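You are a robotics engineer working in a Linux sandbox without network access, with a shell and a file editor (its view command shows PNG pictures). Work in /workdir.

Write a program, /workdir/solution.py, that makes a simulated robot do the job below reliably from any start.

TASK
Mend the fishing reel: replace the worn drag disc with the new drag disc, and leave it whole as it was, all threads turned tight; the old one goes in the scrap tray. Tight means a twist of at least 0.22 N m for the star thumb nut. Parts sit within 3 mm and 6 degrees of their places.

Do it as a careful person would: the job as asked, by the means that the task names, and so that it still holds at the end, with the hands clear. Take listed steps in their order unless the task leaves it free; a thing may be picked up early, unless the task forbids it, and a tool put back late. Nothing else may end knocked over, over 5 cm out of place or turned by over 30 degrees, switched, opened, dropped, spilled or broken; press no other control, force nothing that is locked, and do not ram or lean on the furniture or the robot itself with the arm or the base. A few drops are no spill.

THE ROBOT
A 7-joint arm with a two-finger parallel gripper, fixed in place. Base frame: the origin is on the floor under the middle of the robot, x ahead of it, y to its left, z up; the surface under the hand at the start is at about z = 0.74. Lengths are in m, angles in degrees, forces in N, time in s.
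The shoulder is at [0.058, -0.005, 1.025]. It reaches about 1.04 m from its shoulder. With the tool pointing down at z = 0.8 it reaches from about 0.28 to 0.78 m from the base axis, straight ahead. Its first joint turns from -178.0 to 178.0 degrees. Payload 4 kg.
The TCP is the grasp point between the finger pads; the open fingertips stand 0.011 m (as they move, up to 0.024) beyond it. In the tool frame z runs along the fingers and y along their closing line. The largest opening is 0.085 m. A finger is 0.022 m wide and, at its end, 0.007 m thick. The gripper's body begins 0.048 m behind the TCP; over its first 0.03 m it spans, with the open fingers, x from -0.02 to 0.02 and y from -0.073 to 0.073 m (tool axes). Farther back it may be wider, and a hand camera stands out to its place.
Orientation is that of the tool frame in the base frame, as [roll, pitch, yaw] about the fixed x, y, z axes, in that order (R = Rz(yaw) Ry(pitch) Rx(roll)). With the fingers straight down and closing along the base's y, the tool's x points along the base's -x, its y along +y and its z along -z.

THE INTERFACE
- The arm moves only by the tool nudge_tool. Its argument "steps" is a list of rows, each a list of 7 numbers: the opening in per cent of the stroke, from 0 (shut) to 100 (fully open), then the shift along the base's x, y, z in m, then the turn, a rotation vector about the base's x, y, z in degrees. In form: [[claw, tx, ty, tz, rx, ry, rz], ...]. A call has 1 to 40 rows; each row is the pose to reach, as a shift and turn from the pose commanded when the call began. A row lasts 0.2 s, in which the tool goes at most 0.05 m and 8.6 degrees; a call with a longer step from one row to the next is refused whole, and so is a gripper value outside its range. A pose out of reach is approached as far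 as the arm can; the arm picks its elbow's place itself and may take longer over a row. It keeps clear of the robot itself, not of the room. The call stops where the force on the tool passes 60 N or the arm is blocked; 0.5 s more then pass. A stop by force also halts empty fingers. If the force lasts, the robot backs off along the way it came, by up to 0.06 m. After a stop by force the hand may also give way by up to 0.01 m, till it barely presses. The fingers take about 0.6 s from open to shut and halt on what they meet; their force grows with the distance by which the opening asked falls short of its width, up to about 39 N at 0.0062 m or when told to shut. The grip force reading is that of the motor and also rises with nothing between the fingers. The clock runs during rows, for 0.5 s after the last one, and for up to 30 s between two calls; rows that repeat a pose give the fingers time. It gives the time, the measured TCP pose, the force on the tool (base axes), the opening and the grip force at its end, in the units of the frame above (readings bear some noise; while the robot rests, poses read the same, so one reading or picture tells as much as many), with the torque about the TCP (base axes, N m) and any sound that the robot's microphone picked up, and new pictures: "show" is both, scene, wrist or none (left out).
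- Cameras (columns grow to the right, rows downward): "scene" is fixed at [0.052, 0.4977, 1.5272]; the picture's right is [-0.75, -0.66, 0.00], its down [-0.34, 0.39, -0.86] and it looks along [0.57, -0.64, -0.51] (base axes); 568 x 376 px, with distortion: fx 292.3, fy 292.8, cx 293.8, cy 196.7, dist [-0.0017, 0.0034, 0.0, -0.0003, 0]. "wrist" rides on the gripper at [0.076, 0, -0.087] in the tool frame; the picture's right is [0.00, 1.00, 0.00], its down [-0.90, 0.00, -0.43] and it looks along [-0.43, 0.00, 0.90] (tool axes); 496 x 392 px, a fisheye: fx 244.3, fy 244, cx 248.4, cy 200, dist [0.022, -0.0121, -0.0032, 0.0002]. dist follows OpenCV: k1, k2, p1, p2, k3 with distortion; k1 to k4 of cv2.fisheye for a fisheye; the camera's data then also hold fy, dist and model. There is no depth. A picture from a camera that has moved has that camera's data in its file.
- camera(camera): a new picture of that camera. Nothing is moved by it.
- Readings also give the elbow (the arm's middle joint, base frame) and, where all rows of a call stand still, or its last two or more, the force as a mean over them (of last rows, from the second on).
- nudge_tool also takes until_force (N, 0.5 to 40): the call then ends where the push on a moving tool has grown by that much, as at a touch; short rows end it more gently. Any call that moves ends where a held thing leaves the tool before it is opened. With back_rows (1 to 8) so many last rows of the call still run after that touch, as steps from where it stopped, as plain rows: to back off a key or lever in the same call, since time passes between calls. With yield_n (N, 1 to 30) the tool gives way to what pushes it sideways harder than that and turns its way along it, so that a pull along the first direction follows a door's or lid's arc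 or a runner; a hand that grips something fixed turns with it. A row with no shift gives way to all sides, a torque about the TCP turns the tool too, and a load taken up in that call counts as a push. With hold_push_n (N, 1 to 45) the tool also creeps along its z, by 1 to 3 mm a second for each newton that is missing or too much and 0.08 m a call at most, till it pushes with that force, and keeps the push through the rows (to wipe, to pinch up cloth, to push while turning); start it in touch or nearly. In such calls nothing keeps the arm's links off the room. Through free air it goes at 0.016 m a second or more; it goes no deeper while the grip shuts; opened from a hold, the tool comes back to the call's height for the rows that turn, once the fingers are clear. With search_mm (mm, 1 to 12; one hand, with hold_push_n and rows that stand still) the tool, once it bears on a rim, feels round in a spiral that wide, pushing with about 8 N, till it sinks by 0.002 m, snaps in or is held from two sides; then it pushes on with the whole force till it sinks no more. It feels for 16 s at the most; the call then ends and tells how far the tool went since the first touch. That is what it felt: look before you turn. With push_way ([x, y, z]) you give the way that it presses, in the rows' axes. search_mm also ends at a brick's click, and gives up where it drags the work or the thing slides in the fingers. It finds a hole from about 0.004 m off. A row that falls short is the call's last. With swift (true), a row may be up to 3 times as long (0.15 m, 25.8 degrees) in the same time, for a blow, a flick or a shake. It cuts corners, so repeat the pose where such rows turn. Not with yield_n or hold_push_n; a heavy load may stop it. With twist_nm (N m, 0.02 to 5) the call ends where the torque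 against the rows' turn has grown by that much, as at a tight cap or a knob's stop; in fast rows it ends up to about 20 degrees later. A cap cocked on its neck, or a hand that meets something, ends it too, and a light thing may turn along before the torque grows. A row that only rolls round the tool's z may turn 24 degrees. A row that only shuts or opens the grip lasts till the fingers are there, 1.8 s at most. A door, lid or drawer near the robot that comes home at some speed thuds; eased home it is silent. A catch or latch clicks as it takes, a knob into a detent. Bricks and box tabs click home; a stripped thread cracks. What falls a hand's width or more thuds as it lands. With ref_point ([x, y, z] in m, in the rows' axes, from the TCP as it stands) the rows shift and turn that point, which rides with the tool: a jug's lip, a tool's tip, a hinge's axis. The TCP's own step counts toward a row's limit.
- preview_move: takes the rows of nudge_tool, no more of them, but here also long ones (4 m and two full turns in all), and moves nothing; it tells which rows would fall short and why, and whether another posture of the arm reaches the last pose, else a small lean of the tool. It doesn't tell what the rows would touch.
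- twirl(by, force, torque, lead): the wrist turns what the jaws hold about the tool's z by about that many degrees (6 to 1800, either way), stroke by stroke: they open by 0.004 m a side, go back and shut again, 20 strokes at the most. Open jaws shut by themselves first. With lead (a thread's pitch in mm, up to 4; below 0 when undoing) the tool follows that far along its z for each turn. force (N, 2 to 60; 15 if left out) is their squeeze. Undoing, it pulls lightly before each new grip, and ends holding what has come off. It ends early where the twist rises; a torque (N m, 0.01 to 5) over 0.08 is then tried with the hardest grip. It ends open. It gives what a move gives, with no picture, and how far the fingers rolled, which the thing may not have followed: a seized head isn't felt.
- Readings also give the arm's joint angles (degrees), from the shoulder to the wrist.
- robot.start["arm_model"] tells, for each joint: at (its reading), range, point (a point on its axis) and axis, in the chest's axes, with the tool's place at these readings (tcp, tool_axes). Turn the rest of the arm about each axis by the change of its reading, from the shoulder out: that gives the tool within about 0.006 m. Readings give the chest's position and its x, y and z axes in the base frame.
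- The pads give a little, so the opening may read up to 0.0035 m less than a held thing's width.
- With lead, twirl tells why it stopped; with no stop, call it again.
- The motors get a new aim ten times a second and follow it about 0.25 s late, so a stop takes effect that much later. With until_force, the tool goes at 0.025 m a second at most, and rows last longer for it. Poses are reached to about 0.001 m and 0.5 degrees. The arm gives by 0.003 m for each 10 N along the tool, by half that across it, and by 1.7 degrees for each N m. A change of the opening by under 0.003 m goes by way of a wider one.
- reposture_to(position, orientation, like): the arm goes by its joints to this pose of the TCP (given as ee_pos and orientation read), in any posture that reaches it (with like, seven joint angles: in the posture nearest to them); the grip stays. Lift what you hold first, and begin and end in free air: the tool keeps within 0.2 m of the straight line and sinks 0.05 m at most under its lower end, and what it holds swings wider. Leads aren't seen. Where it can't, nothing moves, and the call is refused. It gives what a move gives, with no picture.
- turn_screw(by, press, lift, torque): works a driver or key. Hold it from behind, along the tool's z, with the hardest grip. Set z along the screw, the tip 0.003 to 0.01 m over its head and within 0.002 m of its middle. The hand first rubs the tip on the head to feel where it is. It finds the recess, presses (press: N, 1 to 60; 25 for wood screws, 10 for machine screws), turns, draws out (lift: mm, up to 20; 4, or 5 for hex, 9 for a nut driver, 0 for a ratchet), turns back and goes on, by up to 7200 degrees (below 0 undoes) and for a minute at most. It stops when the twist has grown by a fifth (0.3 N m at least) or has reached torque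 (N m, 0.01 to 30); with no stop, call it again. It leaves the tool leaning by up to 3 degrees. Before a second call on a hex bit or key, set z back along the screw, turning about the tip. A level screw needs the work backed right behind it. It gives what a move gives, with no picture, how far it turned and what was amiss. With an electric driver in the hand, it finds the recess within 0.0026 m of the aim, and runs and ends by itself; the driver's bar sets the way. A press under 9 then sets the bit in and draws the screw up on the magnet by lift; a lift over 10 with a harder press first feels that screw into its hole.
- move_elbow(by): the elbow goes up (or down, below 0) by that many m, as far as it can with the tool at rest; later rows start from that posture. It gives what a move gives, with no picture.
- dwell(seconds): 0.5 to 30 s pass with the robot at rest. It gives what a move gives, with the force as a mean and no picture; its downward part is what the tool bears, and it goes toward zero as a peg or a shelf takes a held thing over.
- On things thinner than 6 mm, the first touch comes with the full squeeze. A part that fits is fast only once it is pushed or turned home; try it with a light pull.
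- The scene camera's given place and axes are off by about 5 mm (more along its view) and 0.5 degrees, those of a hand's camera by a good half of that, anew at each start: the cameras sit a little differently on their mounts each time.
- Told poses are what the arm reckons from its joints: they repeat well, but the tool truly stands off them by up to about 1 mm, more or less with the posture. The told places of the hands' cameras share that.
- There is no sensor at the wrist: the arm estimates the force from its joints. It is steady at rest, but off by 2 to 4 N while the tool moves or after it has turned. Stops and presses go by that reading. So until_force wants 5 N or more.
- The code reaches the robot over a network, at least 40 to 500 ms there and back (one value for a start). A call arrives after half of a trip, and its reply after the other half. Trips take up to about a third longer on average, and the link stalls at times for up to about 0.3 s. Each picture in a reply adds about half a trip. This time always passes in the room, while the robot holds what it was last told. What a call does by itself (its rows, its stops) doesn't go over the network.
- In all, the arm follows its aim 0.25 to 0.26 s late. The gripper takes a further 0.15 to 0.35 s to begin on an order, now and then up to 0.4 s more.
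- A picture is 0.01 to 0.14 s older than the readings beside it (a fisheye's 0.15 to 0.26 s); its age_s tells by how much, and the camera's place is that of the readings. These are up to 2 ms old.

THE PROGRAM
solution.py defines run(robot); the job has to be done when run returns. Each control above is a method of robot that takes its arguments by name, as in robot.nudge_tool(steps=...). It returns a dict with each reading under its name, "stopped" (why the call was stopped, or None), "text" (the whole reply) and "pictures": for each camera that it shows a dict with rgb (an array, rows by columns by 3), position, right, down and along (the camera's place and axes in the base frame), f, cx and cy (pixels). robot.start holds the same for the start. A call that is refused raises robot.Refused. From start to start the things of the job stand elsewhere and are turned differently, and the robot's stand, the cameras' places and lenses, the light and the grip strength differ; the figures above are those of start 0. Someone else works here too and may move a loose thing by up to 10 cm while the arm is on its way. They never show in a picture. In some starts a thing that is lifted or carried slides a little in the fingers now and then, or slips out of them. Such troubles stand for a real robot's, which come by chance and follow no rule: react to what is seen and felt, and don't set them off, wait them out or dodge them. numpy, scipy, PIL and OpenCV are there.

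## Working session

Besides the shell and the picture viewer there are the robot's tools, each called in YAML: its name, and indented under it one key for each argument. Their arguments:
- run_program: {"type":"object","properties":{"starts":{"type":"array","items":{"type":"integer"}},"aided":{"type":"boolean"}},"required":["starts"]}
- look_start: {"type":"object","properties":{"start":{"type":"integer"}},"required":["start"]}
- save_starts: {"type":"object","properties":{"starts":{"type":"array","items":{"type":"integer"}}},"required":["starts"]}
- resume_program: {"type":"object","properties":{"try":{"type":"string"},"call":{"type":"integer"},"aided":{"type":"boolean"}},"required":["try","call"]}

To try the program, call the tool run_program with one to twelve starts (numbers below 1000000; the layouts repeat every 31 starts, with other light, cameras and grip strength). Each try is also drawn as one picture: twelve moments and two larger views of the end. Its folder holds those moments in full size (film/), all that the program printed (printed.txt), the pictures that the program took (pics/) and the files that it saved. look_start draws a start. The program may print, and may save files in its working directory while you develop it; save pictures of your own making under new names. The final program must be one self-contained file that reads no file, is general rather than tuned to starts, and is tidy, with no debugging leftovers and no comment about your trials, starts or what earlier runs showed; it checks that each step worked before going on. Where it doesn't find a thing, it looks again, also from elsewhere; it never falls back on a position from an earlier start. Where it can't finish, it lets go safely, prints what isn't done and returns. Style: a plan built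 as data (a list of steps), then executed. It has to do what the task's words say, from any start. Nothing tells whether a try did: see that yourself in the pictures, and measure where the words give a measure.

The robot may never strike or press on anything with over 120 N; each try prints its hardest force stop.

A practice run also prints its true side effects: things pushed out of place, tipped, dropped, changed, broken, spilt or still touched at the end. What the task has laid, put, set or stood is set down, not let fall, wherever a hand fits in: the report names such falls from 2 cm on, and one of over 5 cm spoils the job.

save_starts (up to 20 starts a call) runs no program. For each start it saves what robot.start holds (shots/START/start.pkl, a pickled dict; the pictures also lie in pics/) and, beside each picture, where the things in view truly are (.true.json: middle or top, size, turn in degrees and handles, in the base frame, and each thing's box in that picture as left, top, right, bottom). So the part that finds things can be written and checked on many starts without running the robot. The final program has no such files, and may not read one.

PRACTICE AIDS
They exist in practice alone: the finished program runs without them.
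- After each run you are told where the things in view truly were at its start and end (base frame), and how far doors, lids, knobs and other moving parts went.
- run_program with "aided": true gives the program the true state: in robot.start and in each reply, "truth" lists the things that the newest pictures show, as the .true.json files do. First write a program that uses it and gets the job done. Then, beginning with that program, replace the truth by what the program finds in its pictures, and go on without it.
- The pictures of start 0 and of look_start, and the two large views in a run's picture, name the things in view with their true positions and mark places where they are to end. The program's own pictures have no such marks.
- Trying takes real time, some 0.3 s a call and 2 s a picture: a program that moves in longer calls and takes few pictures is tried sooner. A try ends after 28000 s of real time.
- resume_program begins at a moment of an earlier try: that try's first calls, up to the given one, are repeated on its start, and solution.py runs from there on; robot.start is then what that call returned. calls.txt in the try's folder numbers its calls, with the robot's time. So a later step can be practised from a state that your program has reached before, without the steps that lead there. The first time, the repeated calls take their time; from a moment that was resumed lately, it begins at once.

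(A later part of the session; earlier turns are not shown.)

```bash
cd /workdir && cat src/e_mender.py
```

```text
# -------------------------------------------------------------- the skills

MARGINS = ((0.012, 0), (0.006, 6), (0.003, 14), (0.0, 50))     # beside the hand, with costs
SLACKS = ((0.016, 0), (0.008, 10))                             # of the open fingers, with costs
FEELING = ((0, 0), (1.8, 0), (-1.8, 0), (0, 1.5), (0, -1.5), (3.6, 0), (-3.6, 0))   # mm
LOOKOUTS = block((-0.22, 0.0, 0.15), (0.0, -0.36, 0.36), (0.12,))      # in the reel's frame
TOUCH = 5.0         # N
PRESS = 16.0        # N, to snap the cap home
TIGHT = 0.40        # N m, well over the least that counts
WRIST_GIVE = 1.7    # degrees for each N m
PLAIN = 1.12        # the contrast of a part that stands out beyond doubt
FAINT = 0.70        # the least contrast of a part among like colours
BORE_DOUBT = 0.40   # the darkness of an end of the cap that may or may not be its bore


class Mender:
    """The robot's skills, and what it believes about the things."""

    def __init__(self, robot):
        self.robot = robot
        self.arm = Arm(robot)
        self.mount = np.zeros(7)
        self.reel = self.table = None
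        self.where = {}             # the last known pose of each thing
        self.lost = set()           # things that must be searched for
        self.fallen = set()         # parts that slipped and have not been picked up since
        self.held = self.grasp = self.in_hand = None
        self.setbacks = 0           # failed tries at the present step
        self.dice = np.random.default_rng(0)

    # ---- what is believed

    def seated(self, part, yaw=0.0):
        return Pose(self.reel.place, yaw).at_height(part.seat + part.height / 2)

    def on_spindle(self, part):
        return (part is not self.held and part not in self.lost
                and apart(self.where[part].place, self.reel.place) < 0.005)

    def in_tray(self, part):
        tray = self.where[TRAY]
        offset = (self.where[part].place - tray.place) @ tray.axes
        inside = (abs(offset[:2]) < TRAY_INSIDE[-1, :2]).all()
        return inside and self.foot(part) < TRAY_FLOOR + 0.004

    def foot(self, part):
        return part.foot(self.where[part])

    def over_spindle(self, z):
        """The hand on the reel's axis, with its fingers across the line of the knobs."""
        return self.arm.unwound(Pose(self.reel.place, self.reel.yaw + 180)).at_height(z)

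    def others(self, but=None):
        """The things that lie or sit in known places."""
        return {thing: pose for thing, pose in self.where.items()
                if thing not in (*self.lost, self.held, but)}

    def redraw(self, without=None):
        self.table.update(self.others(without))

    # ---- moving

    def move(self, goal, **options):
        """Tells whether the hand got there; raises if what it held has slipped out."""
        arrived = self.arm.move(goal, **options)
        if self.held and (self.arm.lost_its_load or self.arm.reading["finger_gap"] < 0.004):
            part, self.held = self.held, None
            self.where[part] = self.arm.aim.at_height(TABLE)
            self.lost.add(part)
            self.fallen.add(part)
            raise Mishap(f"the {part.name} slipped out of the fingers")
        if self.held and abs(self.arm.reading["finger_gap"] - self.grasp.width) > 0.0025:
            self.grasp.square = False
        return arrived

    def go(self, goal, **options):
        """A move on which nothing should be met."""
        for _ in range(3):
            if self.move(goal, **options):
                close = np.linalg.norm(self.arm.pose.place - goal.place) < 0.004
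                self.arm.trim(0.3 if close else 1.0)
                if close:
                    return
            elif not self.arm.lost_its_load:
                break
        raise Mishap(f"the arm did not arrive ({self.arm.reading['stopped'] or 'out of reach'})")

    def feel(self, goal, force=TOUCH):
        """A slow move; tells whether something was touched."""
        return not self.move(goal, step=0.0012, until_force=force)

    def untwist(self):
        """Bring the arm into its usual posture, high over the near side of the table."""
        way = bearing(self.arm.aim.place - self.arm.shoulder)
        home = Pose(self.arm.shoulder + 0.4 * along(way), self.arm.aim.yaw).at_height(1.11)
        self.go(self.arm.drawn_in(self.arm.aim.at_height(OVERHEAD)))
        self.go(home)
        self.arm.begin_at(self.robot.reposture_to(position=home.place.tolist(),
                                                  orientation=[180, 0, way],
                                                  like=[way, 13, 0, 80, 0, 87, 0]))

    def travel(self, goal, gap=None, lowest=CARRY):
        """Rise, cross at the lowest height at which the way is clear, and sink to the goal."""
        if self.arm.twisted:
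            self.untwist()
        begin, goal = self.arm.aim, self.arm.unwound(goal)
        points = hand_points(max(self.arm.gap, gap or 0.0)) - 0.005 * UP
        way = [Pose.from_numbers(row) for row in np.linspace(begin.numbers, goal.numbers, 30)]
        lowest = max(lowest, goal.place[2])

        def passable(z):
            return all(self.table.clear(pose.at_height(z).spread(points), 0.012) for pose in way)

        level = next((z for z in (lowest, CARRY, 0.93) if z >= lowest and passable(z)), OVERHEAD)
        ends = [begin.at_height(level), goal.at_height(level)]
        if level == OVERHEAD:
            ends = [self.arm.drawn_in(pose) for pose in ends]
        if level > begin.place[2] + 0.002:
            self.go(ends[0])
        if level > goal.place[2] + 0.002:
            self.go(ends[1], gap=gap)
        self.go(goal, gap=gap, rest=2)

    def release(self):
        """Open the fingers and draw them back along their length."""
        self.held = None
        self.arm.move(self.arm.aim, gap=self.grasp.opening)
        self.arm.move(self.arm.aim.shifted(0.02 * self.arm.aim.axes[:, 2]), step=0.01)

    def rise(self):
        if self.arm.aim.place[2] < CARRY - 0.002:
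            self.go(self.arm.aim.at_height(CARRY), rest=2)

    # ---- looking

    def look(self):
        picture = self.robot.camera(camera="wrist")["pictures"]["wrist"]
        view = View(picture, self.mount, int(picture["cy"]) + (4 if self.held else 26))
        if self.table:
            self.table.learn(view)
        return view

    def above(self, place, yaw, z):
        """The pose of the hand that puts its camera over a place."""
        pose = Pose(place + CAMERA_BEHIND * along(yaw), yaw).at_height(z)
        return self.arm.unwound(self.arm.drawn_in(pose))

    def sight(self, thing, view):
        """A view with its evidence for a thing, less what other known things explain as well."""
        known = [(self.reel, *group) for group in REEL]
        known += [(pose, other.solids, None if other is thing else other.colour)
                  for other, pose in self.others().items()]
        known.sort(key=lambda entry: entry[0].spread(np.vstack(entry[1]))[:, 2].mean()
                   - 0.01 * (entry[1] is TRAY.solids))
        evidence = view.match(thing.colour)
        explained = np.full_like(evidence, -1)
        for pose, solids, colour in known:
            cover = np.zeros(evidence.shape, np.uint8)
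            for solid in solids:
                fill_hull(cover, view.project(pose.spread(solid)), 1)
            explained[cover > 0] = -1
            if colour:
                match = cv2.dilate(view.match(colour), round_kernel(1))
                cover = cv2.dilate(cover, round_kernel(3))
                explained = np.maximum(explained, np.where(cover, match, -1))
        evidence[(evidence > 0) & (explained > evidence - 0.1)] = -0.1
        return view, evidence

    def confirm(self, thing, within):
        """Look whether a thing lies near where it should. Returns its pose as seen."""
        believed = self.where[thing]
        outline = Outline(thing, [self.sight(thing, self.look())], believed.place)
        pose = outline.best([Pose(believed.place, believed.yaw + more) for more in (0, -20, 20)]
                            if not thing.is_round else [believed], Outline.SLIDE)
        if outline.overlap(pose) < 0.45 or apart(pose.place, believed.place) > within:
            self.lost.add(thing)
            raise Mishap(f"the {thing.name} is not where it should be")
        return pose

    def look_from(self, choices):
        """Views from the first of some groups of poses for all of which the hand has room."""
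        def has_room(hand):
            points = hand.spread(hand_points(OPEN))
            return self.arm.reaches(hand) and self.table.clear(points, 0.012)

        self.redraw()
        views = []
        for hand in next((group for group in choices if all(map(has_room, group))), ()):
            self.travel(hand, gap=None if self.held else OPEN, lowest=hand.place[2])
            views.append(self.look())
        return views

    def look_round(self, place):
        """Three views of a place, from as low as is safe and from the side away from the reel."""
        def stations(z, yaw):
            return [self.above(Pose(place, yaw).spread([back, aside, 0]), yaw, z)
                    for back, aside in ((-0.06, 0.08), (0.01, 0.0), (-0.06, -0.08))]

        beside_reel = 0.02 < apart(place, self.reel.place) < 0.14
        best_yaw = bearing(self.reel.place - place) if beside_reel else self.reel.yaw + 180
        return self.look_from(stations(z, best_yaw + more)
                              for z in (0.84, CARRY, 0.95, OVERHEAD) if z > place[2] + 0.08
                              for more in (0, 30, -30, 60, -60, 90, -90, 135, -135, 180))

    def sight_bore(self, cap):
        """How plainly the cap shows its bore at the end where this pose has it."""
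        outward = -cap.axes[:, 2]
        if outward[2] < -0.3:
            return BORE_DOUBT
        yaw = bearing(-outward) if outward[2] < 0.95 else self.arm.aim.yaw
        views = self.look_from(
            [self.above(cap.place + 0.11 * outward, yaw + more, cap.place[2] + up)]
            for up in (0.045, 0.08, 0.115, 0.15) for more in (0, 12, -12, 90, -90))
        if not views:
            return BORE_DOUBT
        view = views[0]
        view.hand_row = len(view.rgb)
        outline = Outline(CAP, [self.sight(CAP, view)], cap.place)
        return bore_darkness(view, outline.fit(cap, Outline.SLIDE))

    def likely_places(self, thing, sights, near):
        """Places, on the table or on what stands there, where the views agree on a thing."""
        cell = 0.002

        def mean_within(image, radius):
            disc = round_kernel(radius / cell).astype(np.float32)
            return cv2.filter2D(image, -1, disc / disc.sum())

        self.redraw()
        support = cv2.dilate(self.table.ground, self.table.kernel(0.016)) * ~self.table.tall
        scores, levels = [], []
        for z in TABLE + np.arange(0.007, 0.015 if thing is TRAY else 0.125, 0.011):
            points = lattice(near, z, 0.26, cell)
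            seen = np.mean([view.sample(np.maximum(evidence, 0), points)
                            for view, evidence in sights], axis=0) ** 2
            score = mean_within(seen, 0.7 * thing.radius) - mean_within(seen, 1.7 * thing.radius)
            scores.append(score * (z < self.table.read(support, points) + 0.022))
            levels.append(points)
        level = np.argmax(scores, axis=0)
        return [levels[level[peak]][peak] for peak in peaks(np.max(scores, axis=0), 8, 0.06)[:6]]

    def matches(self, thing, lookout):
        """Look round a place. Returns the contrast, outline and rough pose of all that may fit."""
        sights = [self.sight(thing, view) for view in self.look_round(lookout)]
        yaws = self.where[thing].yaw + np.arange(0, 1 if thing.is_round else 180, 45)
        found = []
        for place in self.likely_places(thing, sights, lookout) if sights else ():
            outline = Outline(thing, sights, place)
            rough = outline.best([Pose(place, yaw) for yaw in yaws], Outline.TUMBLE)
            if outline.overlap(rough) > 0.4 and apart(rough.place, self.reel.place) < 0.5:
                found.append((outline.contrast(rough), outline, rough))
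        return found

    def convincing(self, outline, pose):
        """On the open table a part stands out more plainly than on or beside known things."""
        near = apart(self.table.points, pose.place) < outline.thing.radius + 0.01
        in_the_open = outline.thing is not TRAY and self.table.ground[near].max() < TABLE + 0.001
        least_contrast = PLAIN if in_the_open else FAINT
        return outline.overlap(pose) > 0.6 and outline.contrast(pose) > least_contrast

    def spindle_pose(self, outline, rough):
        """How a part sits on the spindle: on its seat, or higher."""
        seen = outline.fit(Pose(rough.place, rough.yaw), Outline.RISE)
        seated = self.seated(outline.thing, seen.yaw)
        sits_high = seen.place[2] > seated.place[2] + 0.005
        return seated.at_height(seen.place[2]) if sits_high else seated

    def resting_pose(self, outline, rough):
        """How a thing lies: on one of its faces, or propped up by what is near it."""
        thing, place = outline.thing, rough.place
        near = apart(self.table.points, place) < thing.radius + 0.004
        levels = [TABLE] if thing is TRAY else np.unique(self.table.ground[near].round(4))

        def settled(pose):
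            foot = thing.foot(pose) - 0.003     # blur makes a thing look larger, and so nearer
            return thing.resting(pose, min(levels, key=lambda level: abs(level - foot)))

        yaws = rough.yaw + np.arange(0, 1 if thing.is_round else 60, 20)
        leans = [tilt * along(way)[:2] for tilt in thing.rests
                 for way in (range(0, 360, 10) if tilt % 180 else (0,))]
        pose = outline.best([settled(Pose(place, *angles)) for angles in product(yaws, leans)],
                            Outline.SLIDE)
        if len(levels) > 1:
            free = outline.best([Pose(place, rough.yaw + way / 3, tilt * along(way)[:2])
                                 for tilt, way in product((30, 90, 150), range(0, 360, 60))],
                                Outline.TUMBLE)
            if 0.93 * outline.score(free) > outline.score(pose):
                if abs(free.tilt - 90) > 83:
                    free = Pose(free.place, free.yaw,
                                180 * round(free.tilt / 180) * along(bearing(free.lean))[:2])
                pose = thing.resting(free, max(TABLE, thing.foot(free) - 0.001))
        if thing.is_round and pose.tilt:
            pose = Pose(pose.place, bearing(pose.lean) + 90, pose.lean)
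        return self.way_up(thing, pose, outline.views)

    def way_up(self, thing, pose, views):
        """Decide between a pose and its reverse where their outlines are much alike."""
        if thing is CAP:
            return max(pose, pose.turned_over(), key=self.sight_bore)
        upward = pose.turned_over() if pose.tilt > 90 else pose
< truncated lines 301-465 >
....opening)])
        options = []
        for more, (askew, extra) in product(range(-180, 180, 15), ((0, 0), (-20, 60), (20, 60))):
            yaw = self.arm.aim.yaw + more
            lean = np.clip(grasp.pitch + askew, *LEAN_RANGE) * along(yaw + 90)
            hand = Pose((0, 0, 0), yaw, lean[:2])
            hand = hand.shifted(-hand.spread(self.in_hand.place))
            hand = hand.shifted((surface + 0.001 - hand.spread(shut)[:, 2].min()) * UP)
            extra += 0.03 * abs(more) + self.dislike(hand.shifted(self.reel.place))
            options += [(cost + extra + tight, margin, hand, spot)
                        for (cost, spot), (margin, tight) in product(spots, MARGINS[:2])]
        for _, margin, hand, spot in sorted(options, key=lambda option: option[0]):
            hand = hand.shifted(spot * [1, 1, 0])
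            if (self.arm.reaches(hand) and self.arm.reaches(hand.at_height(CARRY))
                    and self.table.clear(hand.spread(points), margin)):
                return self.arm.unwound(hand)
        raise Mishap(f"there is no room to set the {part.name} down")

    def set_down(self, hand):
        """Lower the held part till it rests, let go of it, and look how it lies."""
        part = self.held
        self.go(hand.shifted(0.014 * UP), step=0.02)
        if not self.feel(hand.shifted(-0.012 * UP)):
            raise Mishap(f"nothing was felt under the {part.name}")
        height_error = abs(self.arm.pose.place[2] - hand.place[2])
        as_planned = self.grasp.square and hand.tilt == 0 and height_error < 0.0025
        self.where[part] = Pose(hand.spread(self.in_hand.place) - 0.001 * UP,
                                hand.yaw + self.in_hand.yaw)
        self.lost.add(part)
        self.release()
        self.rise()
        if as_planned:
            with suppress(Mishap):
                self.where[part] = self.confirm(part, 0.003)
                self.lost.remove(part)
        self.search(part)

    def park(self):
        """Set the held part down on a spot of the table that is seen to be bare."""
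        for _ in range(4):
            self.redraw()
            hand = self.choose_placing(self.table.parking_spots(), TABLE)
            spot = hand.spread(self.in_hand.place)
            self.travel(Pose(spot, hand.yaw).at_height(CARRY))
            view = self.look()
            bare = view.sample(view.match(TABLE_BLUE), lattice(spot, TABLE, 0.03, 0.002)) > 0
            if bare.mean() > 0.85:
                if hand.tilt:
                    self.travel(hand.at_height(CARRY))
                self.set_down(hand)
                return
            self.table.bare[apart(self.table.points, spot) < 0.04] = 0
        raise Mishap("no bare spot was found on the table")

    def hold_square(self, part):
        """Pick a part up; if it lay awkwardly, set it upright on the table and take it anew."""
        for _ in range(4):
            self.pick_up(part)
            if self.grasp.square:
                return
            self.park()
        raise Mishap(f"the {part.name} does not stay upright")

    # ---- the nut

    def grip_nut(self, yaw_near):
        """Grip the nut on the spindle across two pairs of its arms."""
        nut = self.where[NUT]
        hand = Pose(self.reel.place, yaw_near + wrap(nut.yaw - yaw_near, 60))
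        hand = hand.at_height(self.foot(NUT) + NUT.hold - 0.0005)
        self.grasp = Grasp(hand, NUT.width, 0.060)
        offset = self.arm.aim.place - hand.place
        if offset[2] > 0.01 or apart(offset, 0.0) > 0.004:
            self.travel(hand.at_height(CARRY), gap=self.grasp.opening)
            self.go(hand, step=0.005, until_force=10)
        else:
            self.go(hand)
        self.close_on(NUT)
        return hand

    def sight_nut(self):
        self.redraw()
        self.travel(self.above(self.reel.place, self.reel.yaw + 180, CARRY), gap=OPEN)
        self.where[NUT] = Pose(self.where[NUT].place, self.confirm(NUT, 0.004).yaw)

    def unscrew(self):
        """Undo the nut half a turn at a time, till a light pull lifts it off."""
        self.sight_nut()
        for _ in range(20):
            hand = self.grip_nut(self.over_spindle(CARRY).yaw - 90)
            hand = Pose(hand.place + PITCH / 2 * UP, hand.yaw + 180)
            if not self.arm.move(hand):
                break
            foot = min(self.foot(NUT) + PITCH / 2, THREAD_START)
            self.where[NUT] = hand.at_height(foot + NUT.height / 2)
            self.arm.move(hand.shifted(0.003 * UP))
            if self.arm.pose.place[2] > hand.place[2] + 0.002:
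                self.take_over(NUT)
                if self.move(hand.at_height(CARRY), step=0.003, until_force=12):
                    return
                self.held = None
            self.arm.move(self.arm.aim, gap=self.grasp.opening)
        self.release()
        raise Mishap("the nut did not come off")

    def screw_down(self, yaw):
        """Turn the gripped nut to a yaw, or till it resists, and let go. Tells whether it is tight.

        Friction in the joints can feign a twist. A true one ends as the fingers open: the
        torque reading falls, and the wrist springs on.
        """
        hand = self.arm.aim
        goal = Pose(hand.place - (PITCH + 0.001) * (hand.yaw - yaw) / 360 * UP, yaw)
        twists = []
        if not self.arm.move(goal, swing=4.5, twist_nm=0.5):
            for _ in range(3):
                self.arm.move(Pose(self.arm.aim.place, self.arm.aim.yaw - 3))
                twists.append(self.arm.reading["ft_torque"][2])
        reached, gap = self.arm.pose.yaw, self.arm.reading["finger_gap"]
        self.arm.move(self.arm.aim, gap=self.grasp.opening)
        foot = max(self.foot(NUT) - PITCH * (hand.yaw - reached) / 360, NUT.seat)
        self.where[NUT] = Pose(self.reel.place, reached).at_height(foot + NUT.height / 2)
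        if not twists:
            return False
        felt = np.mean(twists) - self.arm.reading["ft_torque"][2]
        sprung = (reached - self.arm.pose.yaw) / WRIST_GIVE
        prised_open = gap > NUT.width + 0.001
        return (felt + sprung) / 2 > TIGHT or prised_open

    def tighten_nut(self):
        """Screw the nut down by half turns till it holds a twist, and see that it is seated."""
        self.put_on(NUT)
        self.sight_nut()
        end = self.over_spindle(CARRY).yaw - 90
        turned, left = 0.0, 0.0
        while turned < 9 * 360:
            hand = self.grip_nut(end + (left if left > 30 else 180))
            if self.screw_down(end):
                self.release()
                return self.check_seated(NUT)
            left = self.arm.aim.yaw - end
            turned += max(hand.yaw - self.arm.aim.yaw, 30)
        self.unscrew()
        self.park()
        self.lost.add(NUT)
        raise Mishap("the nut did not become tight")

    # ---- the other steps

    def find_reel(self):
        """Find the reel from the scene camera's hint, or else by looking along the table."""
        scene = self.robot.camera(camera="scene")["pictures"]["scene"]
        lookouts = reel_hints(View(scene, np.zeros(7), len(scene["rgb"])))
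        ahead = bearing(self.robot.start["ee_pos"])
        lookouts += [0.55 * along(ahead + more) for more in (0, 35, -35)]

        def look_over(place):
            self.go(self.above(place, bearing(place) + 180, OVERHEAD), gap=OPEN, rest=2)
            return self.look()

        if self.arm.twisted:
            self.untwist()
        if self.arm.aim.place[2] < OVERHEAD:
            self.go(self.arm.drawn_in(self.arm.aim.at_height(OVERHEAD)))
        for lookout in lookouts:
            view = look_over(lookout)
            for hint in reel_hints(view):
                view = view if apart(hint, view.eye) < 0.06 else look_over(hint)
                self.reel = recognise_reel(view, hint)
                if self.reel:
                    self.table = TableMap(self.reel)
                    self.table.learn(view)
                    return
        raise Mishap("the reel was not found")

    def measure_reel(self):
        """Look at the reel from three sides, to learn its axis and how the camera sits."""
        views = []
        for more in (-110, 0, 110):
            yaw = self.over_spindle(CARRY).yaw + more
            for ahead, z in ((0.05, 0.96), (0.0, CARRY), (0.05, CARRY)):
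                station = Pose(self.reel.place + ahead * along(yaw), yaw).at_height(z)
                self.go(self.arm.drawn_in(station), rest=2)
                views.append(self.look())
        self.mount, self.reel = calibrate(views, self.reel)
        for part in (CAP, NUT, PLATE, WORN_DISC):
            self.where[part] = self.seated(part, self.reel.yaw + 180)
        for thing in (NEW_DISC, TRAY):
            self.where[thing] = Pose(self.reel.spread([-0.11, 0, 0.12]), self.reel.yaw + 180)
            self.lost.add(thing)

    def set_aside(self, part):
        """Take a part off and leave it on the table, out of the way."""
        self.search(part)
        near_reel = apart(self.where[part].place, self.reel.place) < 0.1
        if self.held is part or near_reel or self.foot(part) > TABLE + 0.003:
            self.pick_up(part)
            self.park()

    def sight_tray(self):
        self.redraw()
        self.travel(self.above(self.where[TRAY].place, self.arm.aim.yaw, CARRY))
        self.where[TRAY] = self.confirm(TRAY, 0.02)

    def is_scrapped(self, part):
        """Look whether a part lies flat in the tray, and was laid there."""
        if self.held is part or part in self.fallen or not self.in_tray(part):
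            return False
        self.sight_tray()
        self.where[part] = self.confirm(part, 0.02)
        return self.in_tray(part) and self.where[part].tilt < 10

    def scrap(self, part):
        """Lay a part in the scrap tray, unless it is seen to lie there."""
        self.search(TRAY)
        self.search(part)
        if self.is_scrapped(part):
            return
        self.pick_up(part)
        self.sight_tray()
        spots = [(1000 * apart(offset, 0.0), self.where[TRAY].spread(offset))
                 for offset in block((-0.02, -0.01, 0, 0.01, 0.02), (-0.01, 0, 0.01), (0,))]
        hand = self.choose_placing(spots, TRAY_FLOOR)
        self.travel(hand.at_height(CARRY))
        self.confirm(TRAY, 0.006)
        self.set_down(hand)
        if not self.is_scrapped(part):
            raise Mishap(f"the {part.name} does not lie in the tray")

    def put_on(self, part):
        """Slip a part over the spindle, feeling for its hole if it does not go on at once."""
        self.search(part)
        rest = THREAD_START if part is NUT else part.seat
        if self.on_spindle(part) and self.foot(part) < rest + 0.004 and part not in self.fallen:
            return
        self.hold_square(part)
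        self.sight_spindle()
        top = self.over_spindle(TABLE + SPINDLE[:, 2].max() + part.hold + 0.004)
        self.travel(top.at_height(CARRY))
        for x, y in FEELING:
            if not self.grasp.square:
                break
            hand = Pose(top.spread([x / 1000, y / 1000, 0]), top.yaw)
            self.go(hand, step=0.01, rest=1)
            touched = self.feel(hand.at_height(rest + part.hold - 0.015))
            if touched and self.arm.pose.place[2] < rest + part.hold + 0.004:
                if part is CAP:
                    self.feel(self.arm.aim.shifted(-0.012 * UP), PRESS)
                self.where[part] = top.at_height(rest + part.height / 2)
                self.release()
                if part is not NUT:
                    self.check_seated(part)
                return
            self.go(hand, step=0.005)
        self.park()
        self.lost.add(part)
        raise Mishap(f"the {part.name} did not go on the spindle")

    def check_seated(self, part):
        """Seen at a slant, a part that sits too high would appear off the axis."""
        self.where[part] = self.seated(part, self.where[part].yaw)
        self.rise()
        self.go(self.over_spindle(max(CARRY, part.seat + 0.085)), gap=OPEN, rest=2)
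        self.confirm(part, 0.003)

    def press_cap(self):
        """Press the cap home with shut fingers, and feel that its top is at the right height."""
        self.put_on(CAP)
        home = self.over_spindle(CAP.seat + CAP.height + tip_reach(0.0))
        self.redraw()
        self.travel(home.shifted(0.012 * UP), gap=0.0)
        self.feel(home.shifted(-0.009 * UP), PRESS)
        error = self.arm.pose.place[2] - home.place[2]
        self.go(home.shifted(0.02 * UP), step=0.01)
        if abs(error) > 0.0025:
            self.lost.add(CAP)
            raise Mishap("the cap is not at its height")
        self.check_seated(CAP)

    def stand_clear(self):
        self.rise()
        high = Pose(self.arm.aim.place, self.arm.aim.yaw).at_height(OVERHEAD)
        self.go(self.arm.drawn_in(high), gap=OPEN)

    def give_up(self):
        """Set down what is held, and take the hand away."""
        if self.held:
            with suppress(Mishap, self.robot.Refused):
                self.park()
        with suppress(Mishap, self.robot.Refused):
            if self.held:
                self.feel(self.arm.aim.at_height(TABLE))
                self.release()
            self.stand_clear()


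# ---------------------------------------------------------------- the plan

TRIES = 8
PLAN = [
    ("find the reel", Mender.find_reel),
    ("measure the reel", Mender.measure_reel),
    ("find the scrap tray", Mender.search, TRAY),
    ("find the new drag disc", Mender.search, NEW_DISC),
    ("pull the spindle cap off and set it aside", Mender.set_aside, CAP),
    ("unscrew the star thumb nut and set it aside", Mender.set_aside, NUT),
    ("lift the pressure plate off and set it aside", Mender.set_aside, PLATE),
    ("lay the worn drag disc in the scrap tray", Mender.scrap, WORN_DISC),
    ("put the new drag disc on", Mender.put_on, NEW_DISC),
    ("put the pressure plate back", Mender.put_on, PLATE),
    ("put the star thumb nut back and turn it tight", Mender.tighten_nut),
    ("put the spindle cap back and press it home", Mender.press_cap),
    ("see that the worn drag disc still lies in the scrap tray", Mender.scrap, WORN_DISC),
    ("take the hand away", Mender.stand_clear),
]


def attempt(mender, name, skill, *things):
    """Try a step till it works, or the tries are used up. Tells whether it worked."""
    for setbacks in range(TRIES):
        mender.setbacks = setbacks
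        try:
            skill(mender, *things)
            return True
        except Exception as trouble:
            print(f"Trouble in the step '{name}': {trouble}")
    return False


def run(robot):
    mender = Mender(robot)
    for index, step in enumerate(PLAN):
        if not attempt(mender, *step):
            mender.give_up()
            print("Not done:", "; ".join(name for name, *_ in PLAN[index:]))
            return
    print("The reel is mended, and the worn disc lies in the scrap tray.")
```

```bash
cd /workdir && sed -n 296,470p src/e_mender.py
```

```text
    def way_up(self, thing, pose, views):
        """Decide between a pose and its reverse where their outlines are much alike."""
        if thing is CAP:
            return max(pose, pose.turned_over(), key=self.sight_bore)
        upward = pose.turned_over() if pose.tilt > 90 else pose
        if thing is NUT and upward.tilt == 0:
            return upward.turned_over() if hub_step(views, pose) > 0.0027 else upward
        return pose if 180 in thing.rests else upward

    def follow_leads(self, thing):
        """Look where a thing was last and all round the reel, and closer at whatever may be it.

        Returns its pose, or None. After setbacks a faint match counts only once no lead is left.
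        """
        leads = [(FAINT, place) for place in (self.where[thing].place, *self.reel.spread(LOOKOUTS))]
        enough = FAINT if self.setbacks < 2 else PLAIN
        visited, best, best_contrast = [], None, 0.0

        def among(places, place):
            return np.linalg.norm(places - place, axis=-1).min() < 0.015 + thing.radius

        while leads and len(visited) < 25 and best_contrast < enough:
            visited.append(max(leads, key=lambda lead: lead[0])[1])
            for contrast, outline, rough in self.matches(thing, visited[-1]):
                if (contrast > best_contrast and among(visited[-1], rough.place)
                        and self.convincing(outline, rough)):
                    best, best_contrast = (outline, rough), contrast
                leads.append((contrast, rough.place))
            leads = [lead for lead in leads if lead[0] > 0.45 and not among(visited, lead[1])]
        if not best:
            return None
        on_axis = apart(best[1].place, self.reel.place) < 0.005
        return self.spindle_pose(*best) if on_axis else self.resting_pose(*best)

    def search(self, thing):
        """Find a thing if it is lost. The cap has the tray's colour, so that is found first."""
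        if thing not in self.lost:
            return
        if thing is CAP:
            self.lost.add(TRAY)
            self.search(TRAY)
        pose = self.follow_leads(thing)
        if pose is None and thing is CAP:
            views = self.look_round(self.where[TRAY].place)
            pose = views and cap_in_tray(views, self.where[TRAY])
        if not pose:
            raise Mishap(f"the {thing.name} was not found")
        self.where[thing] = pose
        self.lost.remove(thing)

    def sight_spindle(self):
        """Measure the reel's axis anew, in the posture in which the hand works on it."""
        self.travel(self.above(self.reel.place, self.reel.yaw + 180, CARRY))
        dots, own = find_dots(self.look(), self.reel, 0.004)
        if len(dots) >= 3:
            self.reel = self.reel.shifted(np.mean(dots - self.reel.spread(own), axis=0))

    # ---- gripping and setting down

    def dislike(self, hand):
        """A pose's cost to the arm. After setbacks chance has a share, so others get tried."""
        return self.arm.strain(hand) + 25 * max(self.setbacks - 1, 0) * self.dice.random()

    def choose_grasp(self, part):
        """The cheapest way to hold a part for which the hand has room."""
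        pose = self.where[part]
        self.redraw(without=part)
        if self.on_spindle(part):
            hand = self.over_spindle(self.foot(part) + part.hold)
            return Grasp(hand, part.width, part.width + 0.016)
        well_seen = not (part is CAP and self.in_tray(part))
        margins = MARGINS if self.setbacks % 2 else MARGINS[:-1]
        options = []
        for cost, hand, width, pitch, square in possible_grasps(part, pose):
            if not (self.arm.reaches(hand) and self.arm.reaches(hand.at_height(CARRY))):
                continue
            square = square and well_seen
            cost += 0.02 * abs(wrap(hand.yaw - pose.yaw))
            cost += self.dislike(hand) * (0.1 if square else 1.0)
            for (margin, tight), (slack, narrow) in product(margins, SLACKS):
                grasp = Grasp(hand, width, width + slack, pitch, square)
                options.append((cost + tight + narrow, margin, grasp))
        for _, margin, grasp in sorted(options, key=lambda option: option[0]):
            points = np.vstack([hand_points(grasp.width), hand_points(grasp.opening),
                                hand_points(grasp.opening) + 0.02 * UP])
            if self.table.clear(grasp.hand.spread(points), margin):
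                return replace(grasp, hand=self.arm.unwound(grasp.hand))
        self.lost.add(part)
        self.drag_clear(part)
        raise Mishap(f"there was no room to grip the {part.name}")

    def drag_clear(self, part):
        """Draw a hemmed-in part toward more room, with the shut fingertips on its top."""
        pose = self.where[part]
        room = cv2.distanceTransform(np.uint8(self.table.heights < self.foot(part) + 0.003),
                                     cv2.DIST_L2, 5)
        way = max((0.025 * along(yaw) for yaw in range(0, 360, 15)), key=lambda way:
                  self.table.read(room, np.linspace(pose.place, pose.place + way, 5)).sum())
        top = pose.spread(part.corners)[:, 2].max() + tip_reach(0.0)
        for share, more in product((0.0, 0.2, 0.4), (0, 30, -30, 60, -60, 90, -90)):
            hand = Pose(pose.place + share * way, self.reel.yaw + 180 + more).at_height(top)
            if self.arm.reaches(hand) and self.table.clear(hand.spread(hand_points(0.0)), 0.0):
                self.travel(hand.shifted(0.012 * UP), gap=0.0)
                if self.feel(self.arm.aim.shifted(-0.02 * UP)):
                    self.move(self.arm.aim.shifted(-0.003 * UP))
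                    self.move(self.arm.aim.shifted(way), step=0.003, until_force=15)
                self.rise()
                return

    def abandon(self, part, why):
        """Let go of a part that is not as it was believed to be."""
        self.release()
        self.lost.add(part)
        raise Mishap(why)

    def close_on(self, part):
        """Shut the fingers, and check that they hold something as wide as the part."""
        self.arm.move(self.arm.aim, gap=0.0, rest=1)
        if abs(self.arm.reading["finger_gap"] - self.grasp.width) > 0.006:
            self.abandon(part, f"the fingers missed the {part.name}")

    def take_over(self, part):
        hand, pose = self.arm.aim, self.where[part]
        self.held = part
        self.fallen.discard(part)
        self.in_hand = Pose.from_axes((pose.place - hand.place) @ hand.axes,
                                      hand.axes.T @ pose.axes, 0.0)

    def aim_at(self, part):
        """Choose a grasp. Of a part that stands loose, see on the way that it is still there."""
        self.grasp = self.choose_grasp(part)
        if self.grasp.square and not self.on_spindle(part):
            lookout = self.above(self.where[part].place, self.grasp.hand.yaw, CARRY)
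            self.travel(lookout, gap=self.grasp.opening)
            self.where[part] = self.confirm(part, 0.012)
            self.grasp = self.choose_grasp(part)
            self.travel(self.grasp.hand.shifted(0.065 * UP), gap=self.grasp.opening)
            self.confirm(part, 0.004)

    def pick_up(self, part):
        """Take a part from the spindle, or from wherever it lies."""
        if self.held is part:
            return
        self.search(part)
        if part is NUT and self.on_spindle(part):
            self.unscrew()
            return
        self.aim_at(part)
        hand, opening = self.grasp.hand, self.grasp.opening
        ready = hand.shifted(0.02 * hand.axes[:, 2])
        if apart(self.arm.aim.place, ready.place) > 0.001 or abs(self.arm.aim.yaw - ready.yaw) > 1:
            self.travel(ready.at_height(max(CARRY, ready.place[2])), gap=opening)
        self.go(ready, gap=opening, step=0.02, rest=1)
        self.move(hand, step=0.003, until_force=8)
        if self.arm.aim.place[2] > hand.place[2] + 0.003:
            self.abandon(part, f"the fingers met something on their way to the {part.name}")
        self.close_on(part)
        self.take_over(part)
        if not self.move(self.arm.aim.shifted(0.02 * UP), step=0.003, until_force=18):
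            self.abandon(part, f"the {part.name} does not come away")
        if self.arm.aim.place[2] < CARRY:
            near_axis = apart(hand.place, self.reel.place) < 0.01
            self.go(self.arm.aim.at_height(CARRY), step=0.005 if near_axis else 0.02)

    def choose_placing(self, spots, surface):
        """The hand's pose at which the held part comes down on a spot, as upright as it can."""
        part, grasp = self.held, self.grasp
        self.redraw()
        shut = np.vstack([hand_points(grasp.width), self.in_hand.spread(part.corners)])
        points = np.vstack([shut, hand_points(grasp.opening)])
        options = []
        for more, (askew, extra) in product(range(-180, 180, 15), ((0, 0), (-20, 60), (20, 60))):
            yaw = self.arm.aim.yaw + more
            lean = np.clip(grasp.pitch + askew, *LEAN_RANGE) * along(yaw + 90)
            hand = Pose((0, 0, 0), yaw, lean[:2])
```

```bash
cd /workdir && cat dev/harness.py dev/build.sh dev/x_survey.py dev/ed.py; cat src/a_geometry.py src/b_things.py
```

```text
import pickle, sys, time, traceback
np.set_printoptions(suppress=True,linewidth=170,precision=2)
class Spy:
    def __init__(s, robot):
        s.r=robot; s.start=robot.start; s.Refused=robot.Refused; s.truth={}; s.n=0; s.last=robot.start; s.take(robot.start)
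        s.log=open('log.txt','w')
    def take(s,rep):
        for t in rep.get('truth') or []: s.truth[t['name']]=t
    def say(s,*a):
        __builtins__['print'](*a,file=s.log,flush=True) if isinstance(__builtins__,dict) else __builtins__.print(*a,file=s.log,flush=True)
    def __getattr__(s,name):
        def call(**kw):
            f=sys._getframe(1); st=[]
            while f and f.f_code.co_name not in('run','attempt','<module>'):
                if f.f_code.co_name not in('move','go','w','look'): st.append(f.f_code.co_name)
                f=f.f_back
            try: rep=getattr(s.r,name)(**kw)
            except s.Refused as e: s.say('REFUSED',e); raise
            s.n+=1; s.take(rep)
            if name=='camera':
                d=dict(rep['pictures'][kw['camera']]); d.update(truth=rep.get('truth'),known=dict(s.truth),stack=st[::-1],state={k:s.last[k] for k in('ee_pos','orientation','finger_gap')},tag='>'.join(st[::-1]),mount=M[0].mount,reel=M[0].reel and M[0].reel.numbers)
                pickle.dump(d,open(f'v{s.n:04d}.pkl','wb')); s.say(s.n,'PIC','>'.join(st[::-1]))
            elif 'ee_pos' in rep:
                s.last=r=rep
                keys=('clock','ee_pos','orientation','ft_','finger_','joint','elbow','chest','mean force')
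                s.say(s.n,'>'.join(st[::-1][-2:]),r['ee_pos'],r['orientation'],'F',r['ft_force'],'T',r['ft_torque'][2],'g',r['finger_gap'],'j',*[round(a) for a in r['joint angles']],[l[:70] for l in r['text'].split('\n') if not l.startswith(keys)] or '')
            return rep
        return call
M=[]; S=[]
def true_centre(th):
    t=S[0].truth.get(th.name)
    return None if t is None else np.array([*t['centre'][:2],np.mean(t['foot_top_z'])])
def report(tag,th,pose):
    t=S[0].truth.get(th.name)
    S[0].say('  #',tag,th.name,'at',pose.place*1000,'tilt',round(pose.tilt),*(() if t is None else ('err',(pose.place-true_centre(th))*1000,'true tilt',t['tilt'],'dyaw',round(wrap(pose.yaw-t['yaw'],60)))))
def after(cls,name,fn):
    old=getattr(cls,name)
    def w(self,*a,**k):
        pre=set(getattr(self,'lost',()))
        r=old(self,*a,**k); fn(self,r,pre,*a); return r
    setattr(cls,name,w)
    for i,st in enumerate(PLAN):
        if st[1] is old: PLAN[i]=(st[0],w,*st[2:])
after(Mender,'__init__',lambda m,r,p,*a:M.append(m))
after(Outline,'overlap',lambda o,r,p,pose:S[0].say('     overlap',o.thing.name,round(float(r),2),pose.place*1000,round(pose.tilt)))
after(Mender,'confirm',lambda m,r,p,th,w:(report('confirm d=%.1f'%(1000*apart(r.place,m.where[th].place)),th,r)))
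after(Mender,'search',lambda m,r,p,th:th in p and report('found',th,m.where[th]))
def axis(m,tag):
    t=S[0].truth.get('reel spool'); S[0].say('  #',tag,m.reel.place*1000,round(m.reel.yaw,1),t and (m.reel.place-t['centre'])[:2]*1000,'mount',m.mount*[1e3,1e3,1e3,1,1,1,100])
after(Mender,'measure_reel',lambda m,*a:axis(m,'measured'))
after(Mender,'find_reel',lambda m,*a:axis(m,'rough'))
after(Mender,'sight_spindle',lambda m,*a:axis(m,'sighted'))
after(Mender,'choose_grasp',lambda m,g,p,th:S[0].say('  # grasp',th.name,g.hand.numbers*[1e3,1e3,1e3,1,1,1],'pitch',g.pitch,g.square,round(g.opening-g.width,3)))
after(Mender,'close_on',lambda m,r,p,th:S[0].say('  # closed' if th is not NUT else '  closed',th.name,'pulled',(m.arm.pose.place-m.grasp.hand.place)@m.grasp.hand.axes*1000,m.arm.reading['finger_gap']))
_fd=find_dots
def find_dots(v,reel,w):
    d,o=_fd(v,reel,w); S[0].say('     dots',len(d),((d-reel.spread(o)).mean(0)*1000)[:2] if len(d) else ''); return d,o
_print=print
def print(*a):
    _print(*a); S[0].say('  #!!',*a)
_run=run
def run(robot):
    S.append(Spy(robot)); t=time.process_time()
    try: _run(S[0])
    except Exception: print(traceback.format_exc())
    print('cpu',round(time.process_time()-t),'calls',S[0].n,'clock',S[0].last['clock'])
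after(Mender,'sight_bore',lambda m,r,p,c:S[0].say('  # bore',round(float(r),2),-c.axes[:,2]))
_best=Outline.best
def _b(o,poses,fr):
    r=_best(o,poses,fr)
    if sys._getframe(1).f_code.co_name=='resting_pose': S[0].say('     best',round(float(o.score(r))),r.place*1000,r.lean)
    return r
Outline.best=_b
after(Outline,'contrast',lambda o,r,p,pose:S[0].say('     contrast',round(float(r),2)))
def _tr(frame,event,arg):
    if event=='return' and frame.f_code.co_name=='screw_down' and 'felt' in frame.f_locals:
        L=frame.f_locals; print('TWIST',L['twists'],round(L['felt'],2),round(L['sprung'],2),L['gap'],round(L['foot'],4),arg)
_sd=Mender.screw_down
def w(m,yaw):
    sys.setprofile(_tr)
    try: return _sd(m,yaw)
    finally: sys.setprofile(None)
Mender.screw_down=w
_print2=print
def print(*a):
    _print2(*a); e=sys.exc_info()[1]
    if e is not None and not isinstance(e,Mishap): _print2(traceback.format_exc())
#!/bin/bash
# usage: build.sh [final | extra harness files]
cd /workdir; cat src/*.py > dev/m.py
if [ "$1" = final ]; then cp dev/m.py solution.py; else cat dev/m.py dev/harness.py "$@" > solution.py; fi
python3 -c "import solution" && wc -l dev/m.py; rm -rf __pycache__

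def survey(m):
    for th in (TRAY,NEW_DISC):
        t=S[0].truth.get(th.name)
        if t: m.where[th]=Pose(true_centre(th),t['yaw']); m.lost.discard(th)
    m.look_round(m.reel.spread([-0.11, 0, 0.12]))
    m.look_round(m.where[NEW_DISC].place)
PLAN[2:]=[('survey',survey)]; TRIES=2
def sub(f,a,b,n=1):
    f='/workdir/src/'+{'a':'a_geometry.py','b':'b_things.py','c':'c_vision.py','d':'d_arm.py','e':'e_mender.py'}[f]
    s=open(f).read(); assert s.count(a)>=1,('missing',a); assert n==0 or s.count(a)==n,('many',a); open(f,'w').write(s.replace(a,b))
def between(f,a,b,new):
    f='/workdir/src/'+{'a':'a_geometry.py','b':'b_things.py','c':'c_vision.py','d':'d_arm.py','e':'e_mender.py'}[f]
    s=open(f).read(); i=s.index(a); j=s.index(b,i+1); open(f,'w').write(s[:i]+new+s[j:])
"""Mend the fishing reel: replace its worn drag disc with the new one.

The job is the list PLAN at the end of this file. Every step checks its own
result, and is tried again from what is then seen and felt if that check fails.
Lengths are in metres and angles in degrees, in the base frame.
"""
from contextlib import suppress
from dataclasses import dataclass, replace
from functools import cache
from itertools import product

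import cv2
import numpy as np
from scipy.optimize import least_squares
from scipy.spatial.transform import Rotation

TABLE = 0.74        # height of the table top
CARRY = 0.895       # TCP height at which a held part clears the reel
OVERHEAD = 1.08     # TCP height at which the hand clears all on the table
UP = np.array([0.0, 0.0, 1.0])


class Mishap(Exception):
    """A step did not work this time."""


# ---------------------------------------------------------------- geometry

def wrap(angle, period=360.0):
    return (angle + period / 2) % period - period / 2


def bearing(vector):
    return np.degrees(np.arctan2(vector[1], vector[0]))


def along(yaw):
    return np.array([np.cos(np.radians(yaw)), np.sin(np.radians(yaw)), 0.0])


def apart(a, b):
    """Distance as seen from above."""
    return np.linalg.norm((np.asarray(a) - b)[..., :2], axis=-1)


def turn(x, y, z):
    """The matrix of a rotation vector."""
    return cv2.Rodrigues(np.radians([x, y, z]))[0]


def lattice(centre, z, half, cell):
    """A level square of points: x grows along a row and y from row to row."""
    steps = np.arange(-round(half / cell), round(half / cell) + 1) * cell
    x, y = np.meshgrid(centre[0] + steps, centre[1] + steps)
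    return np.dstack([x, y, np.full_like(x, z)])


def round_kernel(radius):
    size = 2 * round(radius) + 1
    return cv2.getStructuringElement(cv2.MORPH_ELLIPSE, (size, size))


def drum(radius, foot, top, x=0.0, sides=20):
    """The corners of an upright cylinder."""
    return np.array([radius * along(360 * k / sides) + [x, 0, z]
                     for k in range(sides) for z in (foot, top)])


def block(xs, ys, zs):
    """The points of a box, from the values that x, y and z take."""
    return np.array(list(product(xs, ys, zs)))


class Pose:
    """A place, a turn about the upright, and then a lean about a level axis."""

    def __init__(self, place, yaw=0.0, lean=(0.0, 0.0)):
        self.place = np.array(place, float)
        self.yaw = float(yaw)
        self.lean = np.array(lean, float)
        self.axes = turn(*self.lean, 0.0) @ turn(0.0, 0.0, self.yaw)

    @classmethod
    def from_numbers(cls, numbers):
        return cls(numbers[:3], numbers[3], numbers[4:])

    @classmethod
    def from_axes(cls, place, axes, yaw_near):
        tilt = np.degrees(np.arccos(np.clip(axes[2, 2], -1, 1)))
        lean = tilt * along(bearing(axes[:, 2]) + 90)
        yaw = bearing(turn(*-lean) @ axes[:, 0])
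        return cls(place, yaw_near + wrap(yaw - yaw_near), lean[:2])

    @property
    def numbers(self):
        return np.array([*self.place, self.yaw, *self.lean])

    @property
    def tilt(self):
        return abs(wrap(np.linalg.norm(self.lean)))

    def spread(self, points):
        """Points given in this pose's frame, in the base frame."""
        return np.asarray(points) @ self.axes.T + self.place

    def shifted(self, by):
        return Pose(self.place + by, self.yaw, self.lean)

    def at_height(self, z):
        return self.shifted((z - self.place[2]) * UP)

    def turned_over(self):
        lean = (np.linalg.norm(self.lean) - 180) * along(bearing(self.lean))
        return Pose(self.place, self.yaw, lean[:2])


# -------------------------------------------------------------- the things

# A colour is a range of log(red / green), of log(green / blue) and of
# log(green), each counted from the value that the table has in that picture.
TABLE_BLUE = ((-0.25, 0.13), (-0.20, 0.13), (-1.20, 9.0))
SPOOL_BLUE = ((-9.0, -0.20), (-9.0, -0.20), (-9.0, 9.0))
BROWN = ((0.45, 0.95), (0.42, 0.95), (-0.75, 0.25))
RED = ((0.72, 9.0), (-0.15, 0.72), (-9.0, 9.0))
BRASS = ((0.20, 1.05), (0.78, 9.0), (-9.0, 9.0))
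SILVER = ((0.10, 0.52), (0.06, 0.52), (-0.60, 9.0))
TAN = ((0.18, 0.80), (0.28, 1.05), (0.0, 9.0))
SOOT = ((0.12, 0.80), (0.08, 0.85), (-9.0, -0.25))

# The fixed parts of the reel, from the table under its spindle, with x toward
# the line guide.
BOARD = block((-0.066, 0.098), (-0.066, 0.066), (0.0, 0.020))
BRACKETS = tuple(block((-0.012, 0.012), (side * 0.066, side * 0.089), (0.0, 0.006))
                 for side in (-1, 1))
GUIDE = block((0.060, 0.083), (-0.034, 0.034), (0.020, 0.044))
FRAME = drum(0.058, 0.020, 0.036)
SPOOL = drum(0.050, 0.036, 0.063)
KNOBS = tuple(drum(0.008, 0.063, 0.084, x) for x in (-0.039, 0.039))
HUB = drum(0.012, 0.063, 0.071)
SPINDLE = drum(0.004, 0.071, 0.117)
REEL = ((BRACKETS, SILVER), ((BOARD,), BROWN), ((FRAME,), SOOT), ((GUIDE,), SILVER),
        ((SPOOL,), SPOOL_BLUE), (KNOBS, SILVER), ((HUB,), SILVER))
REEL_MARKS = (
    (SILVER, block((-0.039, 0.039), (0.0,), (0.084,))),
    (SPOOL_BLUE, block((-0.017, 0.017), (-0.040, 0.040), (0.063,))),
    (BROWN, block((-0.057, 0.065, 0.088), (-0.056, 0.056), (0.020,))),
)
DOTS = np.array([0.036 * along(a) + 0.063 * UP for a in (-135, -90, -45, 45, 90, 135)])
DOT_RADIUS = 0.0048
SPOOL_TOP = TABLE + 0.063
THREAD_START = TABLE + 0.100    # the nut's foot before it has caught the thread
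PITCH = 0.0012
TRAY_FLOOR = TABLE + 0.004


@dataclass(frozen=True, eq=False)
class Thing:
    name: str
    colour: tuple
    solids: tuple               # convex pieces, about the middle of the thing
    rests: tuple = (0,)         # the tilts, as far as they differ, at which it can lie
    seat: float = 0.0           # height of its foot in the whole reel
    width: float = 0.0          # between the fingers
    hold: float = 0.0           # height of the TCP over its foot when it is held
    is_round: bool = True

    @property
    def corners(self):
        return np.vstack(self.solids)

    @property
    def radius(self):
        return apart(self.corners, 0.0).max()

    @property
    def height(self):
        return 2 * self.corners[:, 2].max()

    @property
    def girth(self):
        """How far over its middle it is widest."""
        return self.corners[apart(self.corners, 0.0) > 0.9 * self.radius, 2].mean()

    def foot(self, pose):
        return pose.spread(self.corners)[:, 2].min()

    def resting(self, pose, level):
        """This pose, raised or lowered till the thing's lowest point is at a level."""
        return pose.shifted((level - self.foot(pose)) * UP)


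WASHER = (drum(0.0185, -0.0045, 0.0045),)
FLANGED_HUB = (drum(0.0185, -0.0065, -0.0025), drum(0.0118, -0.0025, 0.0065))
STAR = (drum(0.010, -0.006, 0.006),
        *(block((-0.023, 0.023), (-0.0027, 0.0027), (-0.002, 0.006)) @ turn(0.0, 0.0, angle)
          for angle in (0.0, 60.0, 120.0)))
THIMBLE = (np.vstack([drum(0.008, -0.0075, 0.0058), drum(0.0063, 0.0058, 0.0075)]),)
CAP = Thing("spindle cap", RED, THIMBLE, rests=(0, 90, 135, 180),
            seat=TABLE + 0.109, width=0.016, hold=0.0265)
NUT = Thing("star thumb nut", BRASS, STAR, rests=(0, 90, 180),
            seat=TABLE + 0.093, width=0.0435, hold=0.024, is_round=False)
PLATE = Thing("pressure plate", SILVER, FLANGED_HUB, rests=(0, 127, 180),
              seat=TABLE + 0.080, width=0.024, hold=0.030)
WORN_DISC = Thing("worn drag disc", SOOT, WASHER, rests=(0, 90),
                  seat=TABLE + 0.071, width=0.0372, hold=0.025)
NEW_DISC = Thing("new drag disc", TAN, WASHER, rests=(0, 90),
                 seat=TABLE + 0.071, width=0.0372, hold=0.025)
TRAY = Thing("scrap tray", RED, (block((-0.0575, 0.0575), (-0.045, 0.045), (-0.011, 0.011)),),
             is_round=False)
TRAY_INSIDE = block((-0.053, 0.053), (-0.040, 0.040), (-0.007,))
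```

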